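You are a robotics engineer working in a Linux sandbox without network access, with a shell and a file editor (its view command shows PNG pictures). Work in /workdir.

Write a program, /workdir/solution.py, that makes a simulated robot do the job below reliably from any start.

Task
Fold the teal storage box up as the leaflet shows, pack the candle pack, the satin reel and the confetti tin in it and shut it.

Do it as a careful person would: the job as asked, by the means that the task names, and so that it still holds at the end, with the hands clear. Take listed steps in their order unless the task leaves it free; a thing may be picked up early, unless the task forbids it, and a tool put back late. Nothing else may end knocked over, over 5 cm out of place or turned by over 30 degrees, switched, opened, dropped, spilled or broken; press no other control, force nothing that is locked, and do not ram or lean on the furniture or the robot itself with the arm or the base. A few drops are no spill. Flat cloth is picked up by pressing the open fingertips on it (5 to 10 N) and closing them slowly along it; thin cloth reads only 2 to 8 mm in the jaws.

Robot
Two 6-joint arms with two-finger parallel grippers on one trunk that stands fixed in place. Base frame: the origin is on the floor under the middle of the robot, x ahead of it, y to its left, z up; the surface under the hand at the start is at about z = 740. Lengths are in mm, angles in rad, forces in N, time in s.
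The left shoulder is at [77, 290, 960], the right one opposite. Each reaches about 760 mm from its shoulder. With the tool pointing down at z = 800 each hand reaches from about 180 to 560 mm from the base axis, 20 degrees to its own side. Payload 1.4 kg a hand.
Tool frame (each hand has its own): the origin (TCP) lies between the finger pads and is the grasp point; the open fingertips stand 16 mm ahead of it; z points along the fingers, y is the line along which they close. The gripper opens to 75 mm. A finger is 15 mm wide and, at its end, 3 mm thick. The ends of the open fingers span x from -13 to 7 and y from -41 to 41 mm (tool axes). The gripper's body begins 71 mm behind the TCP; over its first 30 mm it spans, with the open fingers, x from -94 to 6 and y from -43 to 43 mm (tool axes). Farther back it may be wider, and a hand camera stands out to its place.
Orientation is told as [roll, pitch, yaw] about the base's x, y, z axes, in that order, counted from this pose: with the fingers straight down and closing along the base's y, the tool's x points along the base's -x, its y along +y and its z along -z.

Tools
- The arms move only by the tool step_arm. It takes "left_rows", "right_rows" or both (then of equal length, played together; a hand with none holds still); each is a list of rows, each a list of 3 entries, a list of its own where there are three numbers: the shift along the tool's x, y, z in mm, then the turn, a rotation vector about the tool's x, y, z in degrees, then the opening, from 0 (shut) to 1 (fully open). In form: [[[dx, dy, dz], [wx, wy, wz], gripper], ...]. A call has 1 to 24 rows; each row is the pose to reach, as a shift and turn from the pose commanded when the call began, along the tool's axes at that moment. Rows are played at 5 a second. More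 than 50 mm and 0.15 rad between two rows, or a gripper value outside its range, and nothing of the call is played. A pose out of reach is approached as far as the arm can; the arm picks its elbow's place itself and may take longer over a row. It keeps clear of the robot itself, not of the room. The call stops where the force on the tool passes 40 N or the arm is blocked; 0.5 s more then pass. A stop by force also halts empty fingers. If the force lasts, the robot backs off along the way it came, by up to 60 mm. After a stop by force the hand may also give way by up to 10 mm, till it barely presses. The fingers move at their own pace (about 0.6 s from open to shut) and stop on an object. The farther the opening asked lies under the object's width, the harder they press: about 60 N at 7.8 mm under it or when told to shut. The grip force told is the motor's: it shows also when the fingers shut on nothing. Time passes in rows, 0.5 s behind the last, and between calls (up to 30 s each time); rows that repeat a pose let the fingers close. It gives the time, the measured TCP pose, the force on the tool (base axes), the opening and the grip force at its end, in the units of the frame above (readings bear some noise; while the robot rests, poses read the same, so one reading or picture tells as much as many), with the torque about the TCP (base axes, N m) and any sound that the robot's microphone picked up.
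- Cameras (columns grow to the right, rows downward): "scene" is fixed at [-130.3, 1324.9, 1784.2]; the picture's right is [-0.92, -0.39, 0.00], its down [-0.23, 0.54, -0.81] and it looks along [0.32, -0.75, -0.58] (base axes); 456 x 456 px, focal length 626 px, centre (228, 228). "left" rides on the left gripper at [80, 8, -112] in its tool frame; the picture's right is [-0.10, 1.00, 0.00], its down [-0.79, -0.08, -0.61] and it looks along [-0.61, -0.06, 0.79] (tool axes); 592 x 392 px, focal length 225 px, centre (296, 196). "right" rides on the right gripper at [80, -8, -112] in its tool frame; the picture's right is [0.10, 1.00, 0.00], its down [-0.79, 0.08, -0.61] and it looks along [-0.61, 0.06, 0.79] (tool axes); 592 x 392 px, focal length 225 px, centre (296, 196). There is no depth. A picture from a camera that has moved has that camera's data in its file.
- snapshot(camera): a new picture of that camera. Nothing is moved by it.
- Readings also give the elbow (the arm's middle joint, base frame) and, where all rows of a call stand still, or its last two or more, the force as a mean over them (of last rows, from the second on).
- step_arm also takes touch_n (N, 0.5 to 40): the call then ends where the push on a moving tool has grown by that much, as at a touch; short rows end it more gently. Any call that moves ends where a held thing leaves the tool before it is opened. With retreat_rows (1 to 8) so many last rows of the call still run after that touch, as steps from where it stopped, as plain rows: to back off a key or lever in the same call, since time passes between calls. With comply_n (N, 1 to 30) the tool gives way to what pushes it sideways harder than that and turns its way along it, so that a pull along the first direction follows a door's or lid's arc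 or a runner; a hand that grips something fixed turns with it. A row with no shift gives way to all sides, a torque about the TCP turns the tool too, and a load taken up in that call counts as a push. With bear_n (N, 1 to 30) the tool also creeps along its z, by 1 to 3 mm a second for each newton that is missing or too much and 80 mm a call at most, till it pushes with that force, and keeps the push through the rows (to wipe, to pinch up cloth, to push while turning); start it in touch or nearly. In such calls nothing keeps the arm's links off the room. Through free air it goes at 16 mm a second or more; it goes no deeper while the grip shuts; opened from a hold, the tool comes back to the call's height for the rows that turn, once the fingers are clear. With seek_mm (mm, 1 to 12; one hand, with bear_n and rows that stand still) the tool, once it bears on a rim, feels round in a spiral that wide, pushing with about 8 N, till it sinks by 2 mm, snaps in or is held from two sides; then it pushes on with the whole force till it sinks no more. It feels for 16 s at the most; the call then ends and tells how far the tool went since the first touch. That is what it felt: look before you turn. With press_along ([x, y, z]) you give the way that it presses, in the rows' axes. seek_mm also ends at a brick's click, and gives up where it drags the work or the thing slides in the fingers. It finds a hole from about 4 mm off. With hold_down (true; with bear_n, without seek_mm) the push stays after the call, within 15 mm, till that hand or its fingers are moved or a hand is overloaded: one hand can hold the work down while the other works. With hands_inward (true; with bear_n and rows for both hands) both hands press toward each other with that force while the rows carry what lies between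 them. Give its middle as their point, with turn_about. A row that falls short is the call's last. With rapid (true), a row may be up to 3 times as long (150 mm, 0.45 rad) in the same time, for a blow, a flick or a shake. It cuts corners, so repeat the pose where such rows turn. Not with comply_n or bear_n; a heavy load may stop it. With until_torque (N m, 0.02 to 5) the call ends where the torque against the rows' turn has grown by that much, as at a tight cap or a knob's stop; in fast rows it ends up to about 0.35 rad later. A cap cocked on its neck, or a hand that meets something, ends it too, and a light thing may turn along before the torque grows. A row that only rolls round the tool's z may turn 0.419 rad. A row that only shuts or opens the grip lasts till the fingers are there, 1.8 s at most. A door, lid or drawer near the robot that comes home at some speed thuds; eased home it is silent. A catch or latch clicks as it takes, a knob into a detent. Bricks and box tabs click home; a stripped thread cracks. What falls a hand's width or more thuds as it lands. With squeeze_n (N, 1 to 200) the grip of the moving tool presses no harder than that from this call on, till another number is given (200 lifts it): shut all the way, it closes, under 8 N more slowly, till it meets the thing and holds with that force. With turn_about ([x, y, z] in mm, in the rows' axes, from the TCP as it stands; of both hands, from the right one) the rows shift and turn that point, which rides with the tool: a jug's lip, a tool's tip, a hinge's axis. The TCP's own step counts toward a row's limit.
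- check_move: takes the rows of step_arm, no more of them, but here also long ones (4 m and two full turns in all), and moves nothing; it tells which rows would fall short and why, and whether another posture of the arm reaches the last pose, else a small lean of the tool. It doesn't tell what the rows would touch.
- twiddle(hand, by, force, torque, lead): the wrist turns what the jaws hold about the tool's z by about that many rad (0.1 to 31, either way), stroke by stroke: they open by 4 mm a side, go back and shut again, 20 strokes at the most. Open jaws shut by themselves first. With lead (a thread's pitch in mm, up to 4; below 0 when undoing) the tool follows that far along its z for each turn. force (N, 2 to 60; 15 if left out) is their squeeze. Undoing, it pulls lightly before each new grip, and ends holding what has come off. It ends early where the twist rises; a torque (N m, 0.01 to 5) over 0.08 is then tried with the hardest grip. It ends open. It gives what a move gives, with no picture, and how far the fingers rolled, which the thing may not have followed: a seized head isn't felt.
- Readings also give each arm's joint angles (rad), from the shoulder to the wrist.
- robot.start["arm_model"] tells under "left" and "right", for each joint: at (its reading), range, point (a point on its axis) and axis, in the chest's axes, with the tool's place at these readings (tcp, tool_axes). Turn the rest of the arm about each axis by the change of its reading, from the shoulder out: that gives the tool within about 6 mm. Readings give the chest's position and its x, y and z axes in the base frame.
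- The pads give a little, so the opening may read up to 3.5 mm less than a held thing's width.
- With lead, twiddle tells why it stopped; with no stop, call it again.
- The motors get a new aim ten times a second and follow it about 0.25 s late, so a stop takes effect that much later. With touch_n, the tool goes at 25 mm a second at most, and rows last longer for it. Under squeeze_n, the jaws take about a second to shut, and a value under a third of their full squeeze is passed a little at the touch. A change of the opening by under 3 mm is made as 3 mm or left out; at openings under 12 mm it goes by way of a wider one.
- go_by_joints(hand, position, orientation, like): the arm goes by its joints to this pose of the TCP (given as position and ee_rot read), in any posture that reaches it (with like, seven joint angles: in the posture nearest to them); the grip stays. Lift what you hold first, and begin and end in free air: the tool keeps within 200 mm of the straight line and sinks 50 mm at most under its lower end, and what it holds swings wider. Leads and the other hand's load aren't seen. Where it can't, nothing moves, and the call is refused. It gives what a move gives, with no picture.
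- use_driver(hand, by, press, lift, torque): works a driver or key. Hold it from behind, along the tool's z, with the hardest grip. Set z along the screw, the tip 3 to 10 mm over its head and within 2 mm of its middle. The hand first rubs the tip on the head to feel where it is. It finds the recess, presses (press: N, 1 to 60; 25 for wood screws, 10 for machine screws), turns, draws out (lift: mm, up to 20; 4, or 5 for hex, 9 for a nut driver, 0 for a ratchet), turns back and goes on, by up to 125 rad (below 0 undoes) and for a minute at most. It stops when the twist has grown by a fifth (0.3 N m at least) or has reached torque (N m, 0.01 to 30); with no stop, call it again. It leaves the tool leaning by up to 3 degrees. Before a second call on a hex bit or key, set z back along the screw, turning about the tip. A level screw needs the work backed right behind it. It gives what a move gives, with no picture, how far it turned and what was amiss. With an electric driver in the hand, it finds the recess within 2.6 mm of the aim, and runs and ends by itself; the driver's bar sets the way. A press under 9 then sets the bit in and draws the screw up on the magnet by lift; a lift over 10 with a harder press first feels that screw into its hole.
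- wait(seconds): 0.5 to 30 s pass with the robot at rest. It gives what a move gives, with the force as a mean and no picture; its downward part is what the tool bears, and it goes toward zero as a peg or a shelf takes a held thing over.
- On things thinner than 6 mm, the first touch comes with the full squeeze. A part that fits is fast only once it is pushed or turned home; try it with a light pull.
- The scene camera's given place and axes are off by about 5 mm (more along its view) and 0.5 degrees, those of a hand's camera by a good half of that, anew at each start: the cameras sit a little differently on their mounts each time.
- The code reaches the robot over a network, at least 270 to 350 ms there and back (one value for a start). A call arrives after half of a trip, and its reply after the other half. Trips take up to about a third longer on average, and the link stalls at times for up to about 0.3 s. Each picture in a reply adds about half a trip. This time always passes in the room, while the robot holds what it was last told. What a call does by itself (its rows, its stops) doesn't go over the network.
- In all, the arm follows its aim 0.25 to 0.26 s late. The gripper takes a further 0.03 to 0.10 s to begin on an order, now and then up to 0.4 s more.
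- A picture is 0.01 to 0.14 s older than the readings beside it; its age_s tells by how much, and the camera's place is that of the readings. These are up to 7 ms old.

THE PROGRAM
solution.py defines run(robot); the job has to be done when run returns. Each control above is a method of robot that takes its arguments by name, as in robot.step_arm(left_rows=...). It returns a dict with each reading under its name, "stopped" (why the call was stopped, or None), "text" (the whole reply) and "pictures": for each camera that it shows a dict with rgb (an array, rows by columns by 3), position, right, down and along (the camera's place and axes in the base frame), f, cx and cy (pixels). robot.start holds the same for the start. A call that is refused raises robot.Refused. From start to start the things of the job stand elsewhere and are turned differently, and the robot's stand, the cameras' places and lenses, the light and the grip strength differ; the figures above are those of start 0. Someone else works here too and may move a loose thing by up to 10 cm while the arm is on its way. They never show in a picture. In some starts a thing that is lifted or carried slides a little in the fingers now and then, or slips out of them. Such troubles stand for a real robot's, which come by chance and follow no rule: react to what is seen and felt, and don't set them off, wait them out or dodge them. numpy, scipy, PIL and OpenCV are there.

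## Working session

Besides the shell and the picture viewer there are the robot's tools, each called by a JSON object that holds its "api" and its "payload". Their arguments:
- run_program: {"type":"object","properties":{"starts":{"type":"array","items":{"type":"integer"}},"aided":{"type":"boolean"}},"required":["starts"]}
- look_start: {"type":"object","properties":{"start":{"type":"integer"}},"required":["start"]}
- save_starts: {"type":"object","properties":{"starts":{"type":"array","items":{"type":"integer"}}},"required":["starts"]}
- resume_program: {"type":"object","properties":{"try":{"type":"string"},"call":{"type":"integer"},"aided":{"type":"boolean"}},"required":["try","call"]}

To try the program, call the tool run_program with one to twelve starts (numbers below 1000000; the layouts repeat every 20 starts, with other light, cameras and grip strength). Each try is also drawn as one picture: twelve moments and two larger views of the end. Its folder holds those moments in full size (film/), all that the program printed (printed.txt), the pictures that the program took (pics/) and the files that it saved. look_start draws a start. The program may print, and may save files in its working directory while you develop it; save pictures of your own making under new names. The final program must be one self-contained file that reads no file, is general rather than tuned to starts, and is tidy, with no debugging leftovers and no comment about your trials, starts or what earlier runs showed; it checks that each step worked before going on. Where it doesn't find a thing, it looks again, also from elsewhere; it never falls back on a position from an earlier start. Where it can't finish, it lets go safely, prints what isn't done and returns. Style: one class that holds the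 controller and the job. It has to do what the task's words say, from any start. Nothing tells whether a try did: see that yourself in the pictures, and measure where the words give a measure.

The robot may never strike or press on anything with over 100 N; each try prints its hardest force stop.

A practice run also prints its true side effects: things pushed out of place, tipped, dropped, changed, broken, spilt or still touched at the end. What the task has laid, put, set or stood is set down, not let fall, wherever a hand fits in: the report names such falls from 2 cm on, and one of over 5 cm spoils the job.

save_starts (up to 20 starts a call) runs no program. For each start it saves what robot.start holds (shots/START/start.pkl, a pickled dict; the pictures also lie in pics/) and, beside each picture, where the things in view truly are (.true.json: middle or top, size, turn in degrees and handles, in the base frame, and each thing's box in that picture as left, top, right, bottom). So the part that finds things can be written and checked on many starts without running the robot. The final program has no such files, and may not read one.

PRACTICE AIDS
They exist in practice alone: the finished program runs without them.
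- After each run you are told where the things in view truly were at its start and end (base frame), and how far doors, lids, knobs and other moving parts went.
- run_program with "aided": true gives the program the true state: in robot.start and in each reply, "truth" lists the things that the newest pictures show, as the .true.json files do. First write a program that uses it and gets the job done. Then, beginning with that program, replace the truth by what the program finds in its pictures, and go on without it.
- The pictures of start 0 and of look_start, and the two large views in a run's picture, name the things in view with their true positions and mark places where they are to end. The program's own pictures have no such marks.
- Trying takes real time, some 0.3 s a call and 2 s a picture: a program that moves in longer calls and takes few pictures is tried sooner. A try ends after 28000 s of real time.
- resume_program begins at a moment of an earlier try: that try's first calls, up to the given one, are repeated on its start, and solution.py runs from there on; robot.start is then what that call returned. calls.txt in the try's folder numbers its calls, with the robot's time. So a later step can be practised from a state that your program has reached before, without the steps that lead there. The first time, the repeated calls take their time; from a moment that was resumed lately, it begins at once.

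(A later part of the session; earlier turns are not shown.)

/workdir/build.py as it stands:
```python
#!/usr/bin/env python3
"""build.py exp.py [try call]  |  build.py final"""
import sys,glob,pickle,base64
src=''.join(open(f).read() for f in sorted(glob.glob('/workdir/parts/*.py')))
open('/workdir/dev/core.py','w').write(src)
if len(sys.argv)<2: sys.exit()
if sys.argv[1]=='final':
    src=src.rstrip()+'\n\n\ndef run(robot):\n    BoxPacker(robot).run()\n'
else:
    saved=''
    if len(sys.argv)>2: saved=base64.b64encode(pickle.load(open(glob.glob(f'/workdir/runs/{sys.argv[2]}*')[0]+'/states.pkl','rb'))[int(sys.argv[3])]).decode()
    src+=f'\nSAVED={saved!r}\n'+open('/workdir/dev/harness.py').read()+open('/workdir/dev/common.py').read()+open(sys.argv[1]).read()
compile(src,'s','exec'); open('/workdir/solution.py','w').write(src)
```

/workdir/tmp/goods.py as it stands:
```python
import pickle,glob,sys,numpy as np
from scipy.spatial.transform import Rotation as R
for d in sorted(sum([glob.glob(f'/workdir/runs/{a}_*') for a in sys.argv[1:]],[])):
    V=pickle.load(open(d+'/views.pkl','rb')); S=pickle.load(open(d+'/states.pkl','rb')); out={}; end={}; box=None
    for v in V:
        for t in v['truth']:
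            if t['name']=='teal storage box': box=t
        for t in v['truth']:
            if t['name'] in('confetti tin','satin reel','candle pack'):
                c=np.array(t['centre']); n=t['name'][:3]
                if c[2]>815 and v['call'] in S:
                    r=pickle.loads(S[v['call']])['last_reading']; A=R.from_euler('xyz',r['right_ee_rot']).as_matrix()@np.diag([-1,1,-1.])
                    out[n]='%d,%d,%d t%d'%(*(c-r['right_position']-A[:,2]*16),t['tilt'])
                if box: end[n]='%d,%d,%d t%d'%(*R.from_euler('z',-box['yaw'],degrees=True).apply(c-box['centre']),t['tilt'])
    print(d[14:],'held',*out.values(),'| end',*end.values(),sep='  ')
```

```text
truly, at the end (base frame, mm): parts tray middle [451.0, -201.0, 745.0], turned -86.0 degrees; teal storage box left wall top middle [400.0, 137.0, 803.0], turned to 79.6 degrees (shut 90.0, open 0.0); teal storage box left outer wall middle [400.0, 140.0, 772.0], turned to 89.6 degrees (shut 90.0, open 0.0); teal storage box left inner wall middle [400.0, 133.0, 774.0], turned to 99.6 degrees (shut 90.0, open 0.0); teal storage box right wall top middle [404.0, -44.0, 803.0], turned to 79.7 degrees (shut 90.0, open 0.0); teal storage box right outer wall middle [404.0, -47.0, 772.0], turned to 89.6 degrees (shut 90.0, open 0.0); teal storage box right inner wall middle [404.0, -40.0, 774.0], turned to 99.6 degrees (shut 90.0, open 0.0); teal storage box lid middle [402.0, 47.0, 800.0], turned to 91.2 degrees (shut 90.0, open 0.0); teal storage box front wall middle [345.0, 46.0, 772.0], turned to 89.2 degrees (shut 90.0, open 0.0); dusting rag middle [779.0, -235.0, 752.0], its own corners [[701.0, -207.0, 745.0], [701.0, -272.0, 741.0], [839.0, -344.0, 741.0], [894.0, -219.0, 742.0]],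 32% lying open; window rag middle [747.0, 475.0, 755.0], its own corners [[767.0, 506.0, 742.0], [808.0, 405.0, 775.0], [713.0, 375.0, 774.0], [669.0, 549.0, 744.0]], 37% lying open
truly, parts that move: teal storage box front wall turns from 90 (shut) to 0 (open) degrees: 0 at the start, 0 to 123.8 on the way, 89.2 at the end; teal storage box left front ear turns from 90 (shut) to 0 (open) degrees: -0 at the start, -0.4 to 159.6 on the way, 89.5 at the end; teal storage box right inner wall turns from 90 (shut) to 0 (open) degrees: 0 at the start, 0 to 111 on the way, 99.6 at the end; teal storage box right front ear turns from 90 (shut) to 0 (open) degrees: -0 at the start, -0 to 158.4 on the way, 89.5 at the end; teal storage box right wall top turns from 90 (shut) to 0 (open) degrees: 0 at the start, -0.1 to 98.3 on the way, 79.7 at the end; teal storage box right outer wall turns from 90 (shut) to 0 (open) degrees: -0 at the start, -0.6 to 90.4 on the way, 89.6 at the end; teal storage box left outer wall turns from 90 (shut) to 0 (open) degrees: -0 at the start, -0 to 90.5 on the way, 89.6 at the end; teal storage box left wall top turns from 90 (shut) to 0 (open) degrees: 0 at the start, 0 to 98.4 on the way, 79.6 at the end
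Trying to pack the candle pack: the candle pack has gone from its place
The box is folded, packed and shut.

start 34: the program ran to its end; ended at 588 s after 332 calls; force stops 0; side effects: none; picture: runs/104_start34/film.png
truly, at the start (base frame, mm): teal storage box middle [407.0, 164.0, 741.0], turned -68.0 degrees; candle pack middle [526.0, -172.0, 753.0], turned -87.0 degrees; teal storage box inside top [411.0, 165.0, 743.0], turned -68.0 degrees; satin reel middle [431.0, -172.0, 754.0], turned -100.0 degrees; confetti tin middle [351.0, -172.0, 754.0], turned -80.0 degrees; teal storage box front wall middle [327.0, 131.0, 741.0], turned to 0.0 degrees (shut 90.0, open 0.0); teal storage box left front ear middle [285.0, 238.0, 741.0], turned to -0.0 degrees (shut 90.0, open 0.0); parts tray middle [446.0, -172.0, 745.0], turned -90.0 degrees; teal storage box right front ear middle [371.0, 25.0, 741.0], turned to -0.0 degrees (shut 90.0, open 0.0); teal storage box left outer wall middle [361.0, 279.0, 741.0], turned to -0.0 degrees (shut 90.0, open 0.0); teal storage box left wall top middle [348.0, 310.0, 741.0], turned to 0.0 degrees (shut 90.0, open 0.0); teal storage box right outer wall middle [454.0, 49.0, 741.0], turned to -0.0 degrees (shut 90.0, open 0.0); teal storage box right inner wall middle [479.0, -14.0, 741.0], turned to 0.0 degrees (shut 90.0, open 0.0); teal storage box back wall middle [488.0, 196.0, 741.0], turned to -0.0 degrees (shut 90.0, open 0.0); teal storage box left inner wall middle [336.0, 341.0, 741.0], turned to 0.0 degrees (shut 90.0, open 0.0); teal storage box right wall top middle [467.0, 17.0, 741.0], turned to 0.0 degrees (shut 90.0, open 0.0)
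truly, at the end (base frame, mm): parts tray middle [446.0, -172.0, 745.0], turned -90.0 degrees; teal storage box left wall top middle [399.0, 137.0, 803.0], turned to 79.5 degrees (shut 90.0, open 0.0); teal storage box left outer wall middle [399.0, 140.0, 772.0], turned to 89.6 degrees (shut 90.0, open 0.0); teal storage box left inner wall middle [399.0, 133.0, 774.0], turned to 99.7 degrees (shut 90.0, open 0.0); teal storage box right wall top middle [401.0, -43.0, 803.0], turned to 80.1 degrees (shut 90.0, open 0.0); teal storage box right outer wall middle [401.0, -47.0, 772.0], turned to 89.6 degrees (shut 90.0, open 0.0); teal storage box right inner wall middle [401.0, -40.0, 774.0], turned to 99.1 degrees (shut 90.0, open 0.0); teal storage box lid middle [401.0, 47.0, 800.0], turned to 91.2 degrees (shut 90.0, open 0.0); teal storage box front wall middle [344.0, 46.0, 772.0], turned to 89.2 degrees (shut 90.0, open 0.0); dusting rag middle [779.0, -235.0, 752.0], its own corners [[701.0, -207.0, 745.0], [701.0, -272.0, 741.0], [839.0, -344.0, 741.0], [894.0, -219.0, 742.0]], 32% lying open; window rag middle [747.0, 475.0, 755.0], its own corners [[767.0, 506.0, 742.0], [808.0, 405.0, 775.0], [713.0, 375.0, 774.0], [669.0, 549.0, 744.0]], 37% lying open
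truly, parts that move: teal storage box front wall turns from 90 (shut) to 0 (open) degrees: 0 at the start, 0 to 123.6 on the way, 89.2 at the end; teal storage box left front ear turns from 90 (shut) to 0 (open) degrees: -0 at the start, -0.3 to 162.6 on the way, 89.5 at the end; teal storage box right front ear turns from 90 (shut) to 0 (open) degrees: -0 at the start, -0 to 158.6 on the way, 89.5 at the end; teal storage box left outer wall turns from 90 (shut) to 0 (open) degrees: -0 at the start, -0.8 to 90.5 on the way, 89.6 at the end; teal storage box left wall top turns from 90 (shut) to 0 (open) degrees: 0 at the start, 0 to 98.5 on the way, 79.5 at the end; teal storage box right outer wall turns from 90 (shut) to 0 (open) degrees: -0 at the start, -0.8 to 90.5 on the way, 89.6 at the end; teal storage box right inner wall turns from 90 (shut) to 0 (open) degrees: 0 at the start, -0.1 to 110.6 on the way, 99.1 at the end; teal storage box back wall turns from 90 (shut) to 0 (open) degrees: -0 at the start, -0.1 to 91.3 on the way, 91.2 at the end
The box is folded, packed and shut.

start 35: the program ran to its end; ended at 620 s after 345 calls; force stops 0; side effects: none; picture: runs/104_start35/film.png
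truly, at the start (base frame, mm): teal storage box middle [385.0, 166.0, 741.0], turned -100.0 degrees; candle pack middle [539.0, -179.0, 753.0], turned -85.0 degrees; teal storage box inside top [389.0, 165.0, 743.0], turned -100.0 degrees; satin reel middle [444.0, -183.0, 754.0], turned -98.0 degrees; confetti tin middle [364.0, -187.0, 754.0], turned -78.0 degrees; teal storage box front wall middle [299.0, 180.0, 741.0], turned to 0.0 degrees (shut 90.0, open 0.0); teal storage box right front ear middle [281.0, 67.0, 741.0], turned to -0.0 degrees (shut 90.0, open 0.0); teal storage box right outer wall middle [364.0, 43.0, 741.0], turned to -0.0 degrees (shut 90.0, open 0.0); teal storage box left front ear middle [320.0, 293.0, 741.0], turned to -0.0 degrees (shut 90.0, open 0.0); teal storage box right wall top middle [358.0, 10.0, 741.0], turned to 0.0 degrees (shut 90.0, open 0.0); teal storage box back wall middle [471.0, 151.0, 741.0], turned to -0.0 degrees (shut 90.0, open 0.0); teal storage box left outer wall middle [406.0, 288.0, 741.0], turned to -0.0 degrees (shut 90.0, open 0.0); teal storage box right inner wall middle [352.0, -23.0, 741.0], turned to 0.0 degrees (shut 90.0, open 0.0); teal storage box right back ear middle [450.0, 38.0, 741.0], turned to 0.0 degrees (shut 90.0, open 0.0); teal storage box left wall top middle [412.0, 321.0, 741.0], turned to 0.0 degrees (shut 90.0, open 0.0); teal storage box left back ear middle [489.0, 264.0, 741.0], turned to 0.0 degrees (shut 90.0, open 0.0)
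truly, at the end (base frame, mm): teal storage box left wall top middle [393.0, 139.0, 803.0], turned to 79.5 degrees (shut 90.0, open 0.0); parts tray middle [459.0, -183.0, 745.0], turned -88.0 degrees; teal storage box left outer wall middle [393.0, 142.0, 772.0], turned to 89.6 degrees (shut 90.0, open 0.0); teal storage box left inner wall middle [393.0, 135.0, 774.0], turned to 99.7 degrees (shut 90.0, open 0.0); teal storage box right wall top middle [395.0, -42.0, 803.0], turned to 80.0 degrees (shut 90.0, open 0.0); teal storage box right outer wall middle [395.0, -45.0, 772.0], turned to 89.6 degrees (shut 90.0, open 0.0); teal storage box right inner wall middle [395.0, -38.0, 774.0], turned to 99.3 degrees (shut 90.0, open 0.0); teal storage box lid middle [394.0, 49.0, 800.0], turned to 91.4 degrees (shut 90.0, open 0.0); teal storage box front wall middle [337.0, 48.0, 772.0], turned to 89.3 degrees (shut 90.0, open 0.0); dusting rag middle [779.0, -235.0, 752.0], its own corners [[701.0, -207.0, 745.0], [701.0, -271.0, 741.0], [839.0, -343.0, 741.0], [894.0, -218.0, 742.0]], 32% lying open
truly, parts that move: teal storage box front wall turns from 90 (shut) to 0 (open) degrees: 0 at the start, 0 to 124.3 on the way, 89.3 at the end; teal storage box right front ear turns from 90 (shut) to 0 (open) degrees: -0 at the start, -0 to 154.9 on the way, 89.5 at the end; teal storage box right outer wall turns from 90 (shut) to 0 (open) degrees: -0 at the start, -0 to 90.5 on the way, 89.6 at the end; teal storage box left front ear turns from 90 (shut) to 0 (open) degrees: -0 at the start, -0.4 to 163.2 on the way, 89.5 at the end; teal storage box right wall top turns from 90 (shut) to 0 (open) degrees: 0 at the start, 0 to 98.8 on the way, 80 at the end;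 teal storage box back wall turns from 90 (shut) to 0 (open) degrees: -0 at the start, -0.1 to 91.3 on the way, 91 at the end; teal storage box left outer wall turns from 90 (shut) to 0 (open) degrees: -0 at the start, -0 to 90.6 on the way, 89.6 at the end; teal storage box right inner wall turns from 90 (shut) to 0 (open) degrees: 0 at the start, 0 to 109.4 on the way, 99.3 at the end
The box is folded, packed and shut.

start 36: the program ran to its end; ended at 626 s after 335 calls; force stops 0; side effects: none; picture: runs/104_start36/film.png
truly, at the start (base frame, mm): teal storage box middle [405.0, 121.0, 741.0], turned -109.0 degrees; candle pack middle [537.0, -197.0, 753.0], turned -89.0 degrees; teal storage box inside top [409.0, 120.0, 743.0], turned -109.0 degrees; satin reel middle [442.0, -194.0, 754.0], turned -102.0 degrees; confetti tin middle [362.0, -192.0, 754.0], turned -82.0 degrees; teal storage box front wall middle [323.0, 149.0, 741.0], turned to 0.0 degrees (shut 90.0, open 0.0); teal storage box right front ear middle [287.0, 39.0, 741.0], turned to -0.0 degrees (shut 90.0, open 0.0); parts tray middle [457.0, -195.0, 745.0], turned -92.0 degrees; teal storage box left front ear middle [360.0, 257.0, 741.0], turned to -0.0 degrees (shut 90.0, open 0.0); teal storage box right outer wall middle [365.0, 3.0, 741.0], turned to -0.0 degrees (shut 90.0, open 0.0); teal storage box right inner wall middle [344.0, -60.0, 741.0], turned to 0.0 degrees (shut 90.0, open 0.0); teal storage box right wall top middle [355.0, -29.0, 741.0], turned to 0.0 degrees (shut 90.0, open 0.0); teal storage box left outer wall middle [444.0, 239.0, 741.0], turned to -0.0 degrees (shut 90.0, open 0.0); teal storage box back wall middle [488.0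, 93.0, 741.0], turned to -0.0 degrees (shut 90.0, open 0.0); teal storage box left wall top middle [455.0, 271.0, 741.0], turned to 0.0 degrees (shut 90.0, open 0.0); teal storage box right back ear middle [450.0, -15.0, 741.0], turned to 0.0 degrees (shut 90.0, open 0.0)
truly, at the end (base frame, mm): parts tray middle [457.0, -187.0, 745.0], turned -93.0 degrees; teal storage box left wall top middle [401.0, 140.0, 803.0], turned to 80.0 degrees (shut 90.0, open 0.0); teal storage box left outer wall middle [400.0, 143.0, 772.0], turned to 89.6 degrees (shut 90.0, open 0.0); teal storage box left inner wall middle [401.0, 136.0, 774.0], turned to 99.3 degrees (shut 90.0, open 0.0); teal storage box right wall top middle [405.0, -41.0, 803.0], turned to 80.1 degrees (shut 90.0, open 0.0); teal storage box right outer wall middle [405.0, -44.0, 772.0], turned to 89.6 degrees (shut 90.0, open 0.0); teal storage box right inner wall middle [405.0, -37.0, 774.0], turned to 99.1 degrees (shut 90.0, open 0.0); teal storage box lid middle [403.0, 50.0, 800.0], turned to 91.2 degrees (shut 90.0, open 0.0); teal storage box front wall middle [346.0, 48.0, 772.0], turned to 89.2 degrees (shut 90.0, open 0.0); dusting rag middle [779.0, -235.0, 752.0], its own corners [[701.0, -207.0, 745.0], [701.0, -272.0, 741.0], [839.0, -344.0, 741.0], [894.0, -219.0, 742.0]], 32% lying open; window rag middle [747.0, 475.0, 755.0], its own corners [[767.0, 506.0, 742.0], [808.0, 405.0, 775.0], [713.0, 375.0, 774.0], [669.0, 549.0, 744.0]], 37% lying open
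truly, parts that move: teal storage box front wall turns from 90 (shut) to 0 (open) degrees: 0 at the start, 0 to 119.8 on the way, 89.2 at the end; teal storage box right front ear turns from 90 (shut) to 0 (open) degrees: -0 at the start, -0 to 157 on the way, 89.5 at the end; teal storage box left front ear turns from 90 (shut) to 0 (open) degrees: -0 at the start, -0.6 to 163.6 on the way, 89.5 at the end; teal storage box right outer wall turns from 90 (shut) to 0 (open) degrees: -0 at the start, -1.9 to 90.5 on the way, 89.6 at the end; teal storage box right inner wall turns from 90 (shut) to 0 (open) degrees: 0 at the start, 0 to 109 on the way, 99.1 at the end; teal storage box right wall top turns from 90 (shut) to 0 (open) degrees: 0 at the start, 0 to 98.7 on the way, 80.1 at the end; teal storage box left outer wall turns from 90 (shut) to 0 (open) degrees: -0 at the start, -0.2 to 90.6 on the way, 89.6 at the end; teal storage box back wall turns from 90 (shut) to 0 (open) degrees: -0 at the start, -0 to 91.3 on the way, 91.2 at the end
The box is folded, packed and shut.

start 37: the program ran to its end; ended at 620 s after 331 calls; force stops 0; side effects: none; picture: runs/104_start37/film.png
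truly, at the start (base frame, mm): teal storage box middle [379.0, 145.0, 741.0], turned -70.0 degrees; candle pack middle [541.0, -190.0, 753.0], turned -76.0 degrees; teal storage box inside top [382.0, 146.0, 743.0], turned -70.0 degrees; satin reel middle [448.0, -209.0, 754.0], turned -89.0 degrees; confetti tin middle [369.0, -225.0, 754.0], turned -69.0 degrees; teal storage box front wall middle [297.0, 115.0, 741.0], turned to 0.0 degrees (shut 90.0, open 0.0); teal storage box right front ear middle [338.0, 8.0, 741.0], turned to -0.0 degrees (shut 90.0, open 0.0); teal storage box left front ear middle [259.0, 223.0, 741.0], turned to -0.0 degrees (shut 90.0, open 0.0); teal storage box right outer wall middle [421.0, 28.0, 741.0], turned to -0.0 degrees (shut 90.0, open 0.0); teal storage box left outer wall middle [336.0, 261.0, 741.0], turned to -0.0 degrees (shut 90.0, open 0.0); teal storage box back wall middle [461.0, 175.0, 741.0], turned to -0.0 degrees (shut 90.0, open 0.0); teal storage box right wall top middle [433.0, -4.0, 741.0], turned to 0.0 degrees (shut 90.0, open 0.0); teal storage box left wall top middle [325.0, 293.0, 741.0], turned to 0.0 degrees (shut 90.0, open 0.0); teal storage box right back ear middle [499.0, 66.0, 741.0], turned to 0.0 degrees (shut 90.0, open 0.0); teal storage box right inner wall middle [444.0, -35.0, 741.0], turned to 0.0 degrees (shut 90.0, open 0.0); teal storage box left back ear middle [420.0, 282.0, 741.0], turned to 0.0 degrees (shut 90.0, open 0.0)
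truly, at the end (base frame, mm): parts tray middle [463.0, -206.0, 745.0], turned -79.0 degrees; teal storage box left wall top middle [399.0, 138.0, 803.0], turned to 78.5 degrees (shut 90.0, open 0.0); teal storage box left outer wall middle [399.0, 141.0, 772.0], turned to 89.7 degrees (shut 90.0, open 0.0); teal storage box left inner wall middle [399.0, 134.0, 774.0], turned to 100.7 degrees (shut 90.0, open 0.0); teal storage box right wall top middle [399.0, -43.0, 803.0], turned to 80.1 degrees (shut 90.0, open 0.0); teal storage box right outer wall middle [399.0, -46.0, 772.0], turned to 89.6 degrees (shut 90.0, open 0.0); teal storage box right inner wall middle [399.0, -39.0, 774.0], turned to 99.1 degrees (shut 90.0, open 0.0); teal storage box lid middle [399.0, 47.0, 800.0], turned to 91.2 degrees (shut 90.0, open 0.0); teal storage box front wall middle [342.0, 48.0, 772.0], turned to 89.2 degrees (shut 90.0, open 0.0); dusting rag middle [779.0, -235.0, 752.0], its own corners [[701.0, -207.0, 745.0], [701.0, -272.0, 741.0], [839.0, -344.0, 741.0], [894.0, -219.0, 742.0]], 32% lying open; window rag middle [747.0, 475.0, 755.0], its own corners [[767.0, 506.0, 742.0], [808.0, 405.0, 775.0], [713.0, 375.0, 774.0], [669.0, 549.0, 744.0]], 37% lying open
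truly, parts that move: teal storage box front wall turns from 90 (shut) to 0 (open) degrees: 0 at the start, 0 to 122.7 on the way, 89.2 at the end; teal storage box right front ear turns from 90 (shut) to 0 (open) degrees: -0 at the start, -0 to 160 on the way, 89.5 at the end; teal storage box left front ear turns from 90 (shut) to 0 (open) degrees: -0 at the start, -0.2 to 158.8 on the way, 89.5 at the end; teal storage box right outer wall turns from 90 (shut) to 0 (open) degrees: -0 at the start, -2.7 to 90.5 on the way, 89.6 at the end; teal storage box left outer wall turns from 90 (shut) to 0 (open) degrees: -0 at the start, -0 to 90.6 on the way, 89.7 at the end; teal storage box back wall turns from 90 (shut) to 0 (open) degrees: -0 at the start, -0.1 to 91.3 on the way, 91.2 at the end; teal storage box right wall top turns from 90 (shut) to 0 (open) degrees: 0 at the start, -0.1 to 98.7 on the way, 80.1 at the end; teal storage box left wall top turns from 90 (shut) to 0 (open) degrees: 0 at the start, 0 to 96.7 on the way, 78.5 at the end
The box is folded, packed and shut.
```

```bash
cd /workdir; ./S 1 | cut -c1-170; cd tmp; python3 goods.py 104
```

```text
104_start22: [0][12][50][80][103][147][169][198][205][234][263][292][319][328][339] shut the lid
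[348] FINISHED
[348] end 641.9 cpu 39
104_start25: [0][12][48][84][107][151][173][202][209][237][262][291][318][327][338] shut the lid
[48] pinch_front LOOK l150/201 r346/507 m3 MOVED 4 box 417,162 y-108 (-8-3+1 y+0) F=67
[347] FINISHED
[347] end 632.3 cpu 39
104_start30: [0][12][41][71][94][139][161][190][197][223][247][273][300][309][320] shut the lid
[41] pinch_front LOOK l159/192 r339/484 m2 MOVED 10 box 389,128 y-104 (+3-2+1 y-1) F=69
[329] FINISHED
[329] end 607.4 cpu 37
104_start31: [0][12][62][92][115][159][181][210][217][243][270][296][323][332][343] shut the lid
[16] !! ['stopped in row 1 (left hand): the force on the tool passed its limit at 40 N (the readings are from after the ']
[16] FAIL a move fell short: stopped in row 1 (left hand): the force on the tool passed its limit at 40 N (the readings are from after the stop); the commanded pose is no
[19] RESYNC Error left
[62] pinch_front LOOK l169/203 r310/421 m2 MOVED 7 box 393,146 y-60 (-4-4+1 y-0) F=67(T69)
[352] FINISHED
[352] end 675.7 cpu 45
104_start32: [0][12][40][70][93][137][159][188][195][222][249][276][303][312][323] shut the lid
[332] FINISHED
[332] end 602.8 cpu 37
104_start33: [0][12][51][81][104][150][172][201][208][235][258][298][325][334][345] shut the lid
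[51] pinch_front LOOK l168/213 r232/359 m2 MOVED 10 box 420,140 y-73 (+2-1+1 y-0) F=65
[262] FAIL the candle pack has gone from its place ['stow_good', 'pick_good', 'headed']
[354] FINISHED
[354] end 671.2 cpu 42
104_start34: [0][12][41][71][94][137][159][188][195][221][248][276][303][312][323] shut the lid
[332] FINISHED
[332] end 587.0 cpu 37
104_start35: [0][12][50][83][106][150][172][201][208][234][260][289][316][325][336] shut the lid
[345] FINISHED
[345] end 619.3 cpu 40
104_start36: [0][12][39][69][92][138][160][189][196][227][251][279][306][315][326] shut the lid
[39] pinch_front LOOK l180/216 r370/500 m2 MOVED 7 box 421,116 y-109 (+1-1+1 y-0) F=62
[335] FINISHED
[335] end 624.6 cpu 38
104_start37: [0][12][40][70][93][136][158][187][194][221][248][275][302][311][322] shut the lid
[40] pinch_front LOOK l162/197 r231/346 m4 MOVED 8 box 390,149 y-70 (-2-2+1 y-1) F=68
[331] FINISHED
[331] end 618.7 cpu 37
104_start22  held  1,-11,-9 t3  -4,-10,-2 t1  3,-12,-6 t1  | end  -26,6,11 t0  38,-20,12 t0  32,30,12 t0
104_start25  held  -2,-2,0 t0  -1,-3,1 t0  -3,-3,-1 t1  | end  -29,4,11 t0  32,-16,12 t0  25,31,12 t0
104_start30  held  -3,-2,-3 t0  -4,-1,-1 t0  -6,-3,-3 t0  | end  -28,2,11 t0  34,-15,12 t0  27,30,12 t0
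104_start31  held  -6,-3,-4 t0  -12,-2,0 t0  -6,-3,-5 t0  | end  -30,5,11 t0  34,-19,12 t0  24,30,12 t0
104_start32  held  0,-7,0 t0  0,-7,-1 t0  0,-7,-3 t1  | end  -29,4,10 t0  35,-16,11 t0  26,30,11 t0
104_start33  held  -9,0,1 t1  -10,0,4 t0  -3,0,1 t0  | end  -29,5,11 t0  35,-17,12 t0  26,30,12 t0
104_start34  held  -8,0,0 t1  -10,0,-1 t4  -3,0,-5 t0  | end  -30,8,11 t0  34,-16,12 t0  26,31,12 t0
104_start35  held  -16,14,5 t1  -16,14,6 t0  -13,13,6 t0  | end  -30,3,11 t0  34,-22,12 t0  27,28,12 t0
104_start36  held  -3,2,-3 t0  -2,1,1 t0  -5,0,0 t1  | end  -28,3,11 t0  34,-16,12 t0  28,30,12 t0
104_start37  held  -11,3,0 t1  -3,4,1 t1  -10,4,-2 t1  | end  -33,3,11 t0  34,-16,12 t0  25,29,12 t0
```

```bash
cd /workdir && ./build.py final && wc -l solution.py && sed -n 1,420p solution.py
```

```text
1446 solution.py
"""Fold the teal mailer box, pack the three goods in it and shut it.

Lengths are in mm. A hand's pose is that of the point midway between its fingertips. The box frame has
its origin under the middle of the base, x to the right, y toward the lid and z up.
"""
import re
from contextlib import suppress
from functools import partial

import cv2
import numpy as np
from scipy.ndimage import binary_fill_holes
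from scipy.optimize import least_squares
from scipy.spatial.transform import Rotation


class BoxPacker:
    """The controller and the job."""

    HANDS = ("left", "right")
    SIDE = {"left": -1, "right": 1}
    JOINTS = [0, 1, 3, 4, 5, 6]
    FINGERS_DOWN = np.diag([-1.0, 1.0, -1.0])
    TIP = 16.0
    FULL_GAP = 75.0
    TABLE = 740.0
    CARD = 2.8
    FLOOR = 743.5
    # The front and the back wall are held just short of square, so that the side walls pass between them.
    UPRIGHT = 88.0
    # Torque of a crease (N mm) per mm of its length and degree that it would spring back.
    CREASE_STIFFNESS = 0.023
    # The most that each kind of crease keeps of its fold while neither a hand nor another panel holds it.
    KEPT = {"front": 69, "back": 78, "lid": 45, "tuck": 55, "ear": 92, "outer": 50, "top": 45, "inner": 63, "wing": 56}
    # Cross-sections of a finger: place along it, reach of its sloping back, thickness.
    FINGER = ((0, -5, 1.8), (-29, -24, 6.8), (-68, -50, 24), (-82, -62, 25))
    # Stretches of a finger's outline as its camera sees it: ends, number of samples, outward side.
    FINGER_OUTLINE = (((6, 2.3, -4), (6.5, 6.3, -25), 8, (0, 1, 0)), ((6.5, 9.1, -34), (6.5, 20.1, -60), 8, (0, 1, 0)),
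                      ((5.2, 0.3, -1.2), (5.2, 1.3, -1.2), 3, (0, 0, 1)), ((-10, 0, -8), (-32, 0, -39), 8, (0, -1, 0)))
    # How far friction lets each joint trail its command (rad).
    STICTION = (0.0035, 0.012, 0.007, 0.0075, 0.0075, 0.006)
    STIFFNESS = np.array([75, 75, 75, 11, 10, 10]) * 1000.0
    # Where each ear is pushed, and the hand's attitudes (see `grip`) at the start and at the end of that.
    EARS = {
        "right front ear": ((132, -84), (180, 44, 180), (180, 44, 180)),
        "right back ear": ((132, 77), (212, 50, 155), (212, 50, 155)),
        "left front ear": ((-132, -84), (15, 35, 25), (3, 37, 0)),
        "left back ear": ((-132, 84), (85, 57, 10), (90, 53, 68))}
    # The coloured part of each good, the fingers' gap on it, its slot in the box (x, the y at which it is lowered and
    # the y that it is pushed toward, so that it lies clear of the tuck) and how far the hand leans to put it there.
    GOODS = {
        "confetti tin": {"colour": (255, 0.3), "oblong": False, "half size": 24, "heights": (14, 20),
                         "gap": 46.6, "slot": (27, 20, 35), "lean": 43},
        "satin reel": {"colour": (336, 0.3), "oblong": False, "half size": 20.5, "heights": (5, 20),
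                       "gap": 46.6, "slot": (34, -26, -8), "lean": 20},
        "candle pack": {"colour": (53, 0.4), "oblong": True, "half size": (25, 40), "heights": (0, 18),
                        "gap": 48.8, "slot": (-31, -3, 10), "lean": 36}}
    COMPASS = np.array([(np.cos(a), np.sin(a)) for a in np.arange(32) * np.pi / 16])

    # The estimated state: per arm its mounting, joint zeros, camera mount and a local remainder,
    # then the pose of the box and its crease angles.
    ARM_STATE = {"left": slice(0, 24), "right": slice(24, 48)}
    BOX_STATE = slice(48, 54)
    CREASE_STATE = 53
    ARM_SIGMA = [10, 10, 6, .006, .015, .003, .015, .015, .015, .05, .05, .06,
                 3, 3, 4, .005, .005, .005, 1, 1, 1, .003, .003, .003]

    def __init__(self, robot):
        self.robot = robot
        self.troubles = (RuntimeError, robot.Refused)
        self.reading = robot.start
        self.build_arms(robot.start)
        self.build_blank()
        self.state = np.zeros(self.CREASE_STATE + len(self.panels))
        self.cov = np.diag(np.square(self.ARM_SIGMA * 2 + [0] * (len(self.state) - 48))).astype(float)
        self.gap = {h: self.FULL_GAP for h in self.HANDS}
        self.commanded = {h: self.read_pose(h) for h in self.HANDS}
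        self.aim = {h: self.joints(h) for h in self.HANDS}
        self.push = {h: np.zeros(3) for h in self.HANDS}
        self.drag = {h: np.zeros(6) for h in self.HANDS}
        self.seen_at = {h: self.joints(h) for h in self.HANDS}
        self.holding = {}
        self.unlocked = set(self.panels) - {"base"}
        self.views = []
        self.clicks = 0

    # ------------------------------------------------------------------ geometry

    @staticmethod
    def rot(vector):
        return cv2.Rodrigues(np.array(vector, float))[0]

    @staticmethod
    def rotvec(matrix):
        return Rotation.from_matrix(matrix[:3, :3]).as_rotvec()

    @staticmethod
    def frame(axes=np.eye(3), origin=(0, 0, 0)):
        pose = np.eye(4)
        pose[:3, :3], pose[:3, 3] = axes, origin
        return pose

    def inverse(self, pose):
        return self.frame(pose[:3, :3].T, -pose[:3, :3].T @ pose[:3, 3])

    def about(self, vector, point):
        axes = self.rot(vector)
        return self.frame(axes, point - axes @ point)

    def shift(self, x=0.0, y=0.0, z=0.0):
        return self.frame(origin=(x, y, z))

    @staticmethod
    def apply(pose, points):
        return np.asarray(points, float) @ pose[:3, :3].T + pose[:3, 3]

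    def twist(self, start, end):
        """Shift and turn, in the outer axes, that take one pose to another."""
        return np.r_[end[:3, 3] - start[:3, 3], self.rotvec(end[:3, :3] @ start[:3, :3].T)]

    def between(self, start, end, part):
        step = self.twist(start, end) * part
        return self.frame(self.rot(step[3:]) @ start[:3, :3], start[:3, 3] + step[:3])

    def grip(self, point, facing, lean=0.0, toward=None):
        """Hand pose at a point: the camera looks toward the compass angle `facing`, and the fingers
        are swung from straight down by `lean` toward the compass angle `toward` (degrees)."""
        way = np.radians(facing if toward is None else toward)
        swing = self.rot(np.radians(lean) * np.array([np.sin(way), -np.cos(way), 0]))
        return self.frame(swing @ self.rot([0, 0, np.radians(facing)]) @ self.FINGERS_DOWN, point)

    # ------------------------------------------------------------------ arms

    def build_arms(self, start):
        self.chain, self.mount = {}, {}
        chest = self.frame(np.array(start["chest axes"]).T, start["chest position"])
        for hand in self.HANDS:
            model = start["arm_model"][hand]
            axes = np.array(model["axis"])[self.JOINTS] @ chest[:3, :3].T
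            tool = Rotation.from_matrix(chest[:3, :3] @ np.array(model["tool_axes"]).T).as_matrix()
            self.chain[hand] = {
                "at": np.array(model["at"])[self.JOINTS],
                "range": np.array(model["range"])[self.JOINTS],
                "points": self.apply(chest, model["point"])[self.JOINTS],
                "axes": axes / np.linalg.norm(axes, axis=1, keepdims=True),
                "tip": self.frame(tool, self.apply(chest, model["tcp"])) @ self.shift(z=self.TIP)}
            self.mount[hand] = self.inverse(self.read_pose(hand)) @ self.told_camera(start["pictures"][hand])

    def read_pose(self, hand):
        axes = Rotation.from_euler("xyz", self.reading[hand + "_ee_rot"]).as_matrix() @ self.FINGERS_DOWN
        return self.frame(axes, self.reading[hand + "_position"]) @ self.shift(z=self.TIP)

    def links(self, hand, joints):
        """The hand's pose as the motors tell it, and the points and axes of the joints."""
        chain, pose = self.chain[hand], np.eye(4)
        points, axes = np.empty((6, 3)), np.empty((6, 3))
        for i in range(6):
            points[i], axes[i] = self.apply(pose, chain["points"][i]), pose[:3, :3] @ chain["axes"][i]
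            pose = pose @ self.about(chain["axes"][i] * (joints[i] - chain["at"][i]), chain["points"][i])
        return pose @ chain["tip"], points, axes

    def solve_joints(self, hand, goal, joints, margin=0.0):
        """Joint angles for a pose as the motors tell it, and how far they miss it."""
        weights = np.array([1, 1, 1, 200, 200, 200.0])
        low, high = self.chain[hand]["range"].T
        for _ in range(25):
            pose, points, axes = self.links(hand, joints)
            error = self.twist(pose, goal) * weights
            if np.linalg.norm(error) < 0.05:
                break
            jac = np.vstack([np.cross(axes, pose[:3, 3] - points).T, axes.T]) * weights[:, None]
            step = np.linalg.solve(jac.T @ jac + 20 * np.eye(6), jac.T @ error)
            joints = np.clip(joints + step * min(1, 0.5 / np.abs(step).max()), low + margin, high - margin)
        return joints, np.linalg.norm(error)

    def joints(self, hand):
        told = np.array(self.reading[hand + "_joint angles"])[self.JOINTS]
        return self.solve_joints(hand, self.read_pose(hand), told)[0]

    def true_pose(self, hand, joints, errors=None):
        """Where the hand truly is at these joint readings, by the arm's estimated errors."""
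        errors = self.state[self.ARM_STATE[hand]] if errors is None else errors
        pose = self.about(errors[3:6], self.chain[hand]["points"][0]) @ self.links(hand, joints + errors[6:12])[0]
        return self.frame(self.rot(errors[21:24]) @ pose[:3, :3], pose[:3, 3] + errors[:3] + errors[18:21])

    def reach(self, hand, pose, joints=None):
        """Joint readings that truly put the hand at a pose of the box frame, and the miss."""
        errors, pose = self.state[self.ARM_STATE[hand]], self.box() @ pose
        pose = self.frame(self.rot(-errors[21:24]) @ pose[:3, :3], pose[:3, 3] - errors[:3] - errors[18:21])
        pose = self.about(-errors[3:6], self.chain[hand]["points"][0]) @ pose
        joints = self.aim[hand] if joints is None else joints
        joints, miss = self.solve_joints(hand, pose, joints + errors[6:12], margin=-0.15)
        low, high = self.chain[hand]["range"].T
        allowed = np.clip(joints - errors[6:12], low + 0.03, high - 0.03)
        return allowed, miss + 200 * np.abs(allowed + errors[6:12] - joints).sum()

    def where(self, hand):
        """The hand's present pose in the box frame."""
        return self.inverse(self.box()) @ self.true_pose(hand, self.joints(hand))

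    def aimed(self, hand):
        """The pose in the box frame that the hand was last sent to."""
        return self.inverse(self.box()) @ self.true_pose(hand, self.aim[hand])

    def yielding(self, hand, joints, force):
        """How far the joints give way when the fingertips push with a force of the box frame."""
        pose, points, axes = self.links(hand, joints)
        return np.cross(axes, pose[:3, 3] - points) @ (self.box()[:3, :3] @ force) / self.STIFFNESS

    def play(self, tracks, nudge=0.0, **options):
        """Play lists of (joint angles, finger gap, force), leading each joint by its friction and load."""
        orders = []
        for row in zip(*tracks.values()):
            order = {}
            for hand, (joints, gap, force) in zip(tracks, row):
                self.drag[hand] = np.clip(self.drag[hand] + (joints - self.aim[hand]) / 0.002, -1, 1)
                self.aim[hand], self.gap[hand], self.push[hand] = joints, gap, force
                lead = self.drag[hand] * self.STICTION + nudge + self.yielding(hand, joints, force)
                order[hand] = (self.links(hand, joints + lead)[0], gap)
            orders.append(order)
        while orders:
            orders = orders[self.step(orders[:24], options):]

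    def step(self, orders, options):
        """One call of step_arm through commanded poses and gaps; gives how many of them are done."""
        to_tcp, rows, owners = self.shift(z=-self.TIP), {hand + "_rows": [] for hand in orders[0]}, []
        origins = {hand: self.inverse(self.commanded[hand] @ to_tcp) for hand in orders[0]}
        for number, order in enumerate(orders, 1):
            steps = [np.linalg.norm(self.twist(self.commanded[h], order[h][0]).reshape(2, 3), axis=1) for h in order]
            count = int(np.max(np.divide(steps, (46, 0.145)))) + 1
            if len(owners) + count > 24:
                break
            owners += [number] * count
            for hand, (pose, gap) in order.items():
                for part in np.arange(1, count + 1) / count:
                    row = origins[hand] @ self.between(self.commanded[hand], pose, part) @ to_tcp
                    rows[hand + "_rows"].append([row[:3, 3].tolist(), np.degrees(self.rotvec(row)).tolist(),
                                                 float(np.clip(gap / self.FULL_GAP, 0, 1))])
                self.commanded[hand] = pose
        self.reading = self.robot.step_arm(**rows, **options)
        self.clicks += "".join(re.findall(r"heard: (.*)", self.reading["text"])).count("click")
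        trouble = self.reading["stopped"]
        if not trouble and max(map(float, re.findall(r"short by ([\d.]+) mm", self.reading["text"])), default=0) < 20:
            return owners[-1]
        if trouble:
            self.commanded = {hand: self.read_pose(hand) for hand in self.HANDS}
        if trouble and "left the tool" in trouble:
            row = re.search(r"row (\d+)", trouble)
            return owners[min(int(row[1]), len(owners)) - 1 if row else -1] - 1
        for hand in self.HANDS:
            self.aim[hand], self.push[hand] = self.joints(hand), np.zeros(3)
        raise RuntimeError(f"a move fell short: {trouble or 'out of reach'}")

    def move(self, speed=60.0, dwell=0, options=None, **paths):
        """Lead one or both hands through poses of the box frame; a finger gap and a force may go with each."""
        paths = {h: p if isinstance(p, list) else [p] for h, p in paths.items()}
        last = {h: (self.aimed(h), self.gap[h], self.push[h], self.aim[h]) for h in paths}
        tracks = {h: [] for h in paths}
        for leg in zip(*paths.values()):
            goals, count = {}, 1
            for hand, goal in zip(paths, leg):
                goal = goal if isinstance(goal, tuple) else (goal,)
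                pose, gap, force = goals[hand] = goal + (None, last[hand][1], np.zeros(3))[len(goal):]
                step, strain = self.twist(last[hand][0], pose), np.linalg.norm((force - last[hand][2]) * (1, 1, 0.3))
                length = max(np.linalg.norm(step[:3]) + 3 * strain, abs(gap - last[hand][1]) / 2)
                turn = np.linalg.norm(step[3:]) + 0.02 * strain
                count = max(count, int(np.ceil(max(5 * length / speed, turn / min(0.11, speed / 500)))))
            for hand, (pose, gap, force) in goals.items():
                start, start_gap, start_force, joints = last[hand]
                for part in np.arange(1, count + 1) / count:
                    joints, miss = self.reach(hand, self.between(start, pose, part), joints)
                    if miss > 3:
                        raise RuntimeError(f"the {hand} hand cannot reach {pose[:3, 3].round()}")
                    tracks[hand].append((joints, start_gap + part * (gap - start_gap), start_force + part * (force - start_force)))
                last[hand] = (pose, gap, np.array(force, float), joints)
        self.play({h: t + t[-1:] * dwell for h, t in tracks.items()}, **(options or {}))

    def creep(self, hand, point, reach=22.0):
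        """Bring a hand down to a point against friction, by aiming farther and farther beyond it."""
        for _ in range(8):
            rest = (point - self.where(hand)[:3, 3]) * (0, 1, 1)
            aim = self.shift(*rest) @ self.aimed(hand)
            if rest[2] > -0.7 or np.linalg.norm(aim[:3, 3] - point) > reach:
                return
            self.move(30, **{hand: aim})

    def resync(self, hand):
        """A free hand that rests far from its aim shows that the robot's commanded pose is not the one kept here."""
        if np.linalg.norm(self.twist(self.where(hand), self.aimed(hand))[:3]) > 8:
            self.commanded[hand] = self.read_pose(hand) @ self.inverse(self.links(hand, self.aim[hand])[0]) @ self.commanded[hand]

    def settle(self, hand, tolerance=1.3, tries=3):
        """Nudge the joints that friction has left off their aim."""
        for _ in range(tries):
            if np.linalg.norm(self.twist(self.where(hand), self.aimed(hand))[:3]) < tolerance:
                return
            short = self.aim[hand] - self.joints(hand)
            self.drag[hand] = np.where(np.abs(short) > 0.003, np.sign(short), self.drag[hand])
            self.play({hand: [(self.aim[hand], self.gap[hand], self.push[hand])]}, 0.5 * short)
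    # ------------------------------------------------------------------ the blank

    def build_blank(self):
        """Panels as (parent, outward direction, distance of the crease, outline), and points on their edges."""
        def mirrored(outline):
            return [(-x, y) for x, y in outline[::-1]]

        def whole(half):
            return half + mirrored(half)

        def arc(x, y, radius, start, end):
            return [(x + radius * np.cos(a), y + radius * np.sin(a)) for a in np.radians(np.linspace(start, end, 5))]

        ear = [(90, 59.8), (141, 59.8), (145, 63.8), (145, 100), (119, 114.2), (90, 116)]
        self.panels = {
            "base": (None, None, None, whole([(93.5, -56.5), (93.5, 56.5)])),
            "front": ("base", (0, -1), 56.5, whole(arc(0, -117.3, 11, 90, 0) + [(90, -117.3), (90, -56.5)])),
            "back": ("base", (0, 1), 56.5, whole([(90, 56.5), (90, 117.7)])),
            "lid": ("back", (0, 1), 117.7, whole([(82, 117.7), (82, 228)])),
            "tuck": ("lid", (0, 1), 228, whole([(78.6, 228)] + arc(58, 263.6, 20.6, 0, 90)))}
        sides = {
            "front ear": ("front", 90, [(x, -y) for x, y in ear[::-1]]),
            "back ear": ("back", 90, ear),
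            "outer": ("base", 93.5, [(93.5, -58), (154.5, -58), (154.5, 58), (93.5, 58)]),
            "top": ("outer", 154.5, [(154.5, -54.5), (161.3, -54.3), (161.3, 54.3), (154.5, 54.5)]),
            "inner": ("top", 161.3, [(161.3, -54.3), (223.2, -51), (223.2, 51), (161.3, 54.3)]),
            "wing": ("lid", 82, [(82, 120.5), (92, 122.7), (105, 129.2), (118, 141.3), (129, 155.6),
                                 (136.6, 169), (136.6, 204), (82, 223)])}
        for side, sign in (("right ", 1), ("left ", -1)):
            for name, (parent, crease, outline) in sides.items():
                self.panels[side + name] = (side + parent if parent in sides else parent, (sign, 0), crease,
                                            outline if sign > 0 else mirrored(outline))
        self.index = {name: i for i, name in enumerate(self.panels)}
        self.carried = np.eye(len(self.panels), dtype=bool)
        self.plan = np.full((900, 1000), -1, np.int8)
        self.hinge_axes, self.hinge_points = np.zeros((2, len(self.panels), 3))
        for i, (parent, outward, crease, outline) in enumerate(self.panels.values()):
            cv2.fillPoly(self.plan, [np.round((np.array(outline) + (250, 140)) * 32).astype(np.int32)], i, shift=4)
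            if parent:
                self.carried[i] |= self.carried[self.index[parent]]
                self.hinge_axes[i, :2], self.hinge_points[i, :2] = (outward[1], -outward[0]), np.multiply(outward, crease)
        loops = [(i, panel[3], False) for i, panel in enumerate(self.panels.values())]
        for x in (-87.6, 87.6):
            for y in (-30, 30):
                loops.append((0, [(x - 2.4, y - 11.7), (x - 2.4, y + 11.7), (x + 2.4, y + 11.7), (x + 2.4, y - 11.7)], True))
        rim = []
        for owner, outline, is_slot in loops:
            for start, end in zip(np.array(outline), np.roll(outline, -1, axis=0)):
                length = np.linalg.norm(end - start)
                count = int(length / 4)
                for part in (np.arange(count) + 0.5) / max(count, 1):
                    point, normal = start + part * (end - start), (end - start)[::-1] * (1, -1) / length
                    beyond = -1 if is_slot else self.panel_at(point + 0.8 * normal)
                    if beyond < owner:
                        rim.append([*point, *normal, owner, beyond])
        rim = np.array(rim)
        self.rim_points, self.rim_normals = rim[:, :2], rim[:, 2:4]
        self.rim_owner, self.rim_beyond = rim[:, 4].astype(int), rim[:, 5].astype(int)

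    def panel_at(self, points):
        columns = np.clip(np.round((points[..., 0] + 250) * 2), 0, 999).astype(int)
        rows = np.clip(np.round((points[..., 1] + 140) * 2), 0, 899).astype(int)
        return self.plan[rows, columns]

    def box(self, state=None):
        place = (self.state if state is None else state)[self.BOX_STATE]
        return self.frame(self.rot([place[3], place[4], 0]) @ self.rot([0, 0, place[5]]), place[:3])

    def angle(self, name):
        return np.degrees(self.state[self.CREASE_STATE + self.index[name]])

    def panel_frames(self, state=None):
        """For each panel, the move from the flat blank's middle plane to its place in the box frame."""
        angles = (self.state if state is None else state)[self.CREASE_STATE:]
        frames = [self.shift(z=self.CARD / 2)]
        for i, panel in list(enumerate(self.panels.values()))[1:]:
            frames.append(frames[self.index[panel[0]]] @ self.about(self.hinge_axes[i] * angles[i], self.hinge_points[i]))
        return np.array(frames)

    def visible_rim(self, frames, eye):
        """Edge points that show from an eye: their numbers, places, outward normals and tangents."""
        axes = frames[self.rim_owner, :3, :3]
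        points = np.einsum("nij,nj->ni", axes[:, :, :2], self.rim_points) + frames[self.rim_owner, :3, 3]
        normals = np.einsum("nij,nj->ni", axes[:, :, :2], self.rim_normals)
        tangents = np.cross(axes[:, :, 2], normals)
        views = (eye - points) / np.linalg.norm(eye - points, axis=1, keepdims=True)
        facing = (views * axes[:, :, 2]).sum(1)
        across = np.cross(tangents, views)
        across *= (np.sign((across * normals).sum(1)) / (np.linalg.norm(across, axis=1) + 1e-9))[:, None]
        onward = np.einsum("nij,nj->ni", frames[self.rim_beyond, :3, :2], self.rim_normals)
        cut = self.rim_beyond < 0
        shown = (np.abs(facing) > 0.12) & (cut | ((onward * across).sum(1) < -0.1))
        points = points + np.where(cut[:, None], axes[:, :, 2] * np.sign(facing)[:, None], across) * self.CARD / 2
        for i, frame in enumerate(frames):
            local_eye, local = (eye - frame[:3, 3]) @ frame[:3, :3], (points - frame[:3, 3]) @ frame[:3, :3]
            behind = np.flatnonzero(shown & (local[:, 2] * local_eye[2] < 0) & (self.rim_owner != i) & (self.rim_beyond != i))
            hits = local_eye + (local[behind] - local_eye) * (local_eye[2] / (local_eye[2] - local[behind, 2:]))
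            shown[behind[self.panel_at(hits) == i]] = False
        return np.flatnonzero(shown), points[shown], across[shown], tangents[shown]

    # ------------------------------------------------------------------ seeing

    def told_camera(self, picture):
        axes = np.array([picture["right"], picture["down"], picture["along"]]).T
        return self.frame(Rotation.from_matrix(axes).as_matrix(), picture["position"])

    def lens(self, hand, errors=None):
        """The camera's true pose on its hand."""
        errors = self.state[self.ARM_STATE[hand]] if errors is None else errors
        mount = self.mount[hand]
        return self.frame(self.rot(errors[15:18]) @ mount[:3, :3], mount[:3, 3] + errors[12:15])

    def camera(self, view, errors=None):
        return self.true_pose(view["hand"], view["joints"], errors) @ self.lens(view["hand"], errors)

    @staticmethod
    def project(view, points):
        return points[..., :2] / np.maximum(points[..., 2:], 1.0) * view["f"] + (view["cx"] - 0.5, view["cy"] - 0.5)

    def hand_solids(self, gap, margin=0.0):
        """Corner points of convex solids that make up a hand, in its own frame."""
```

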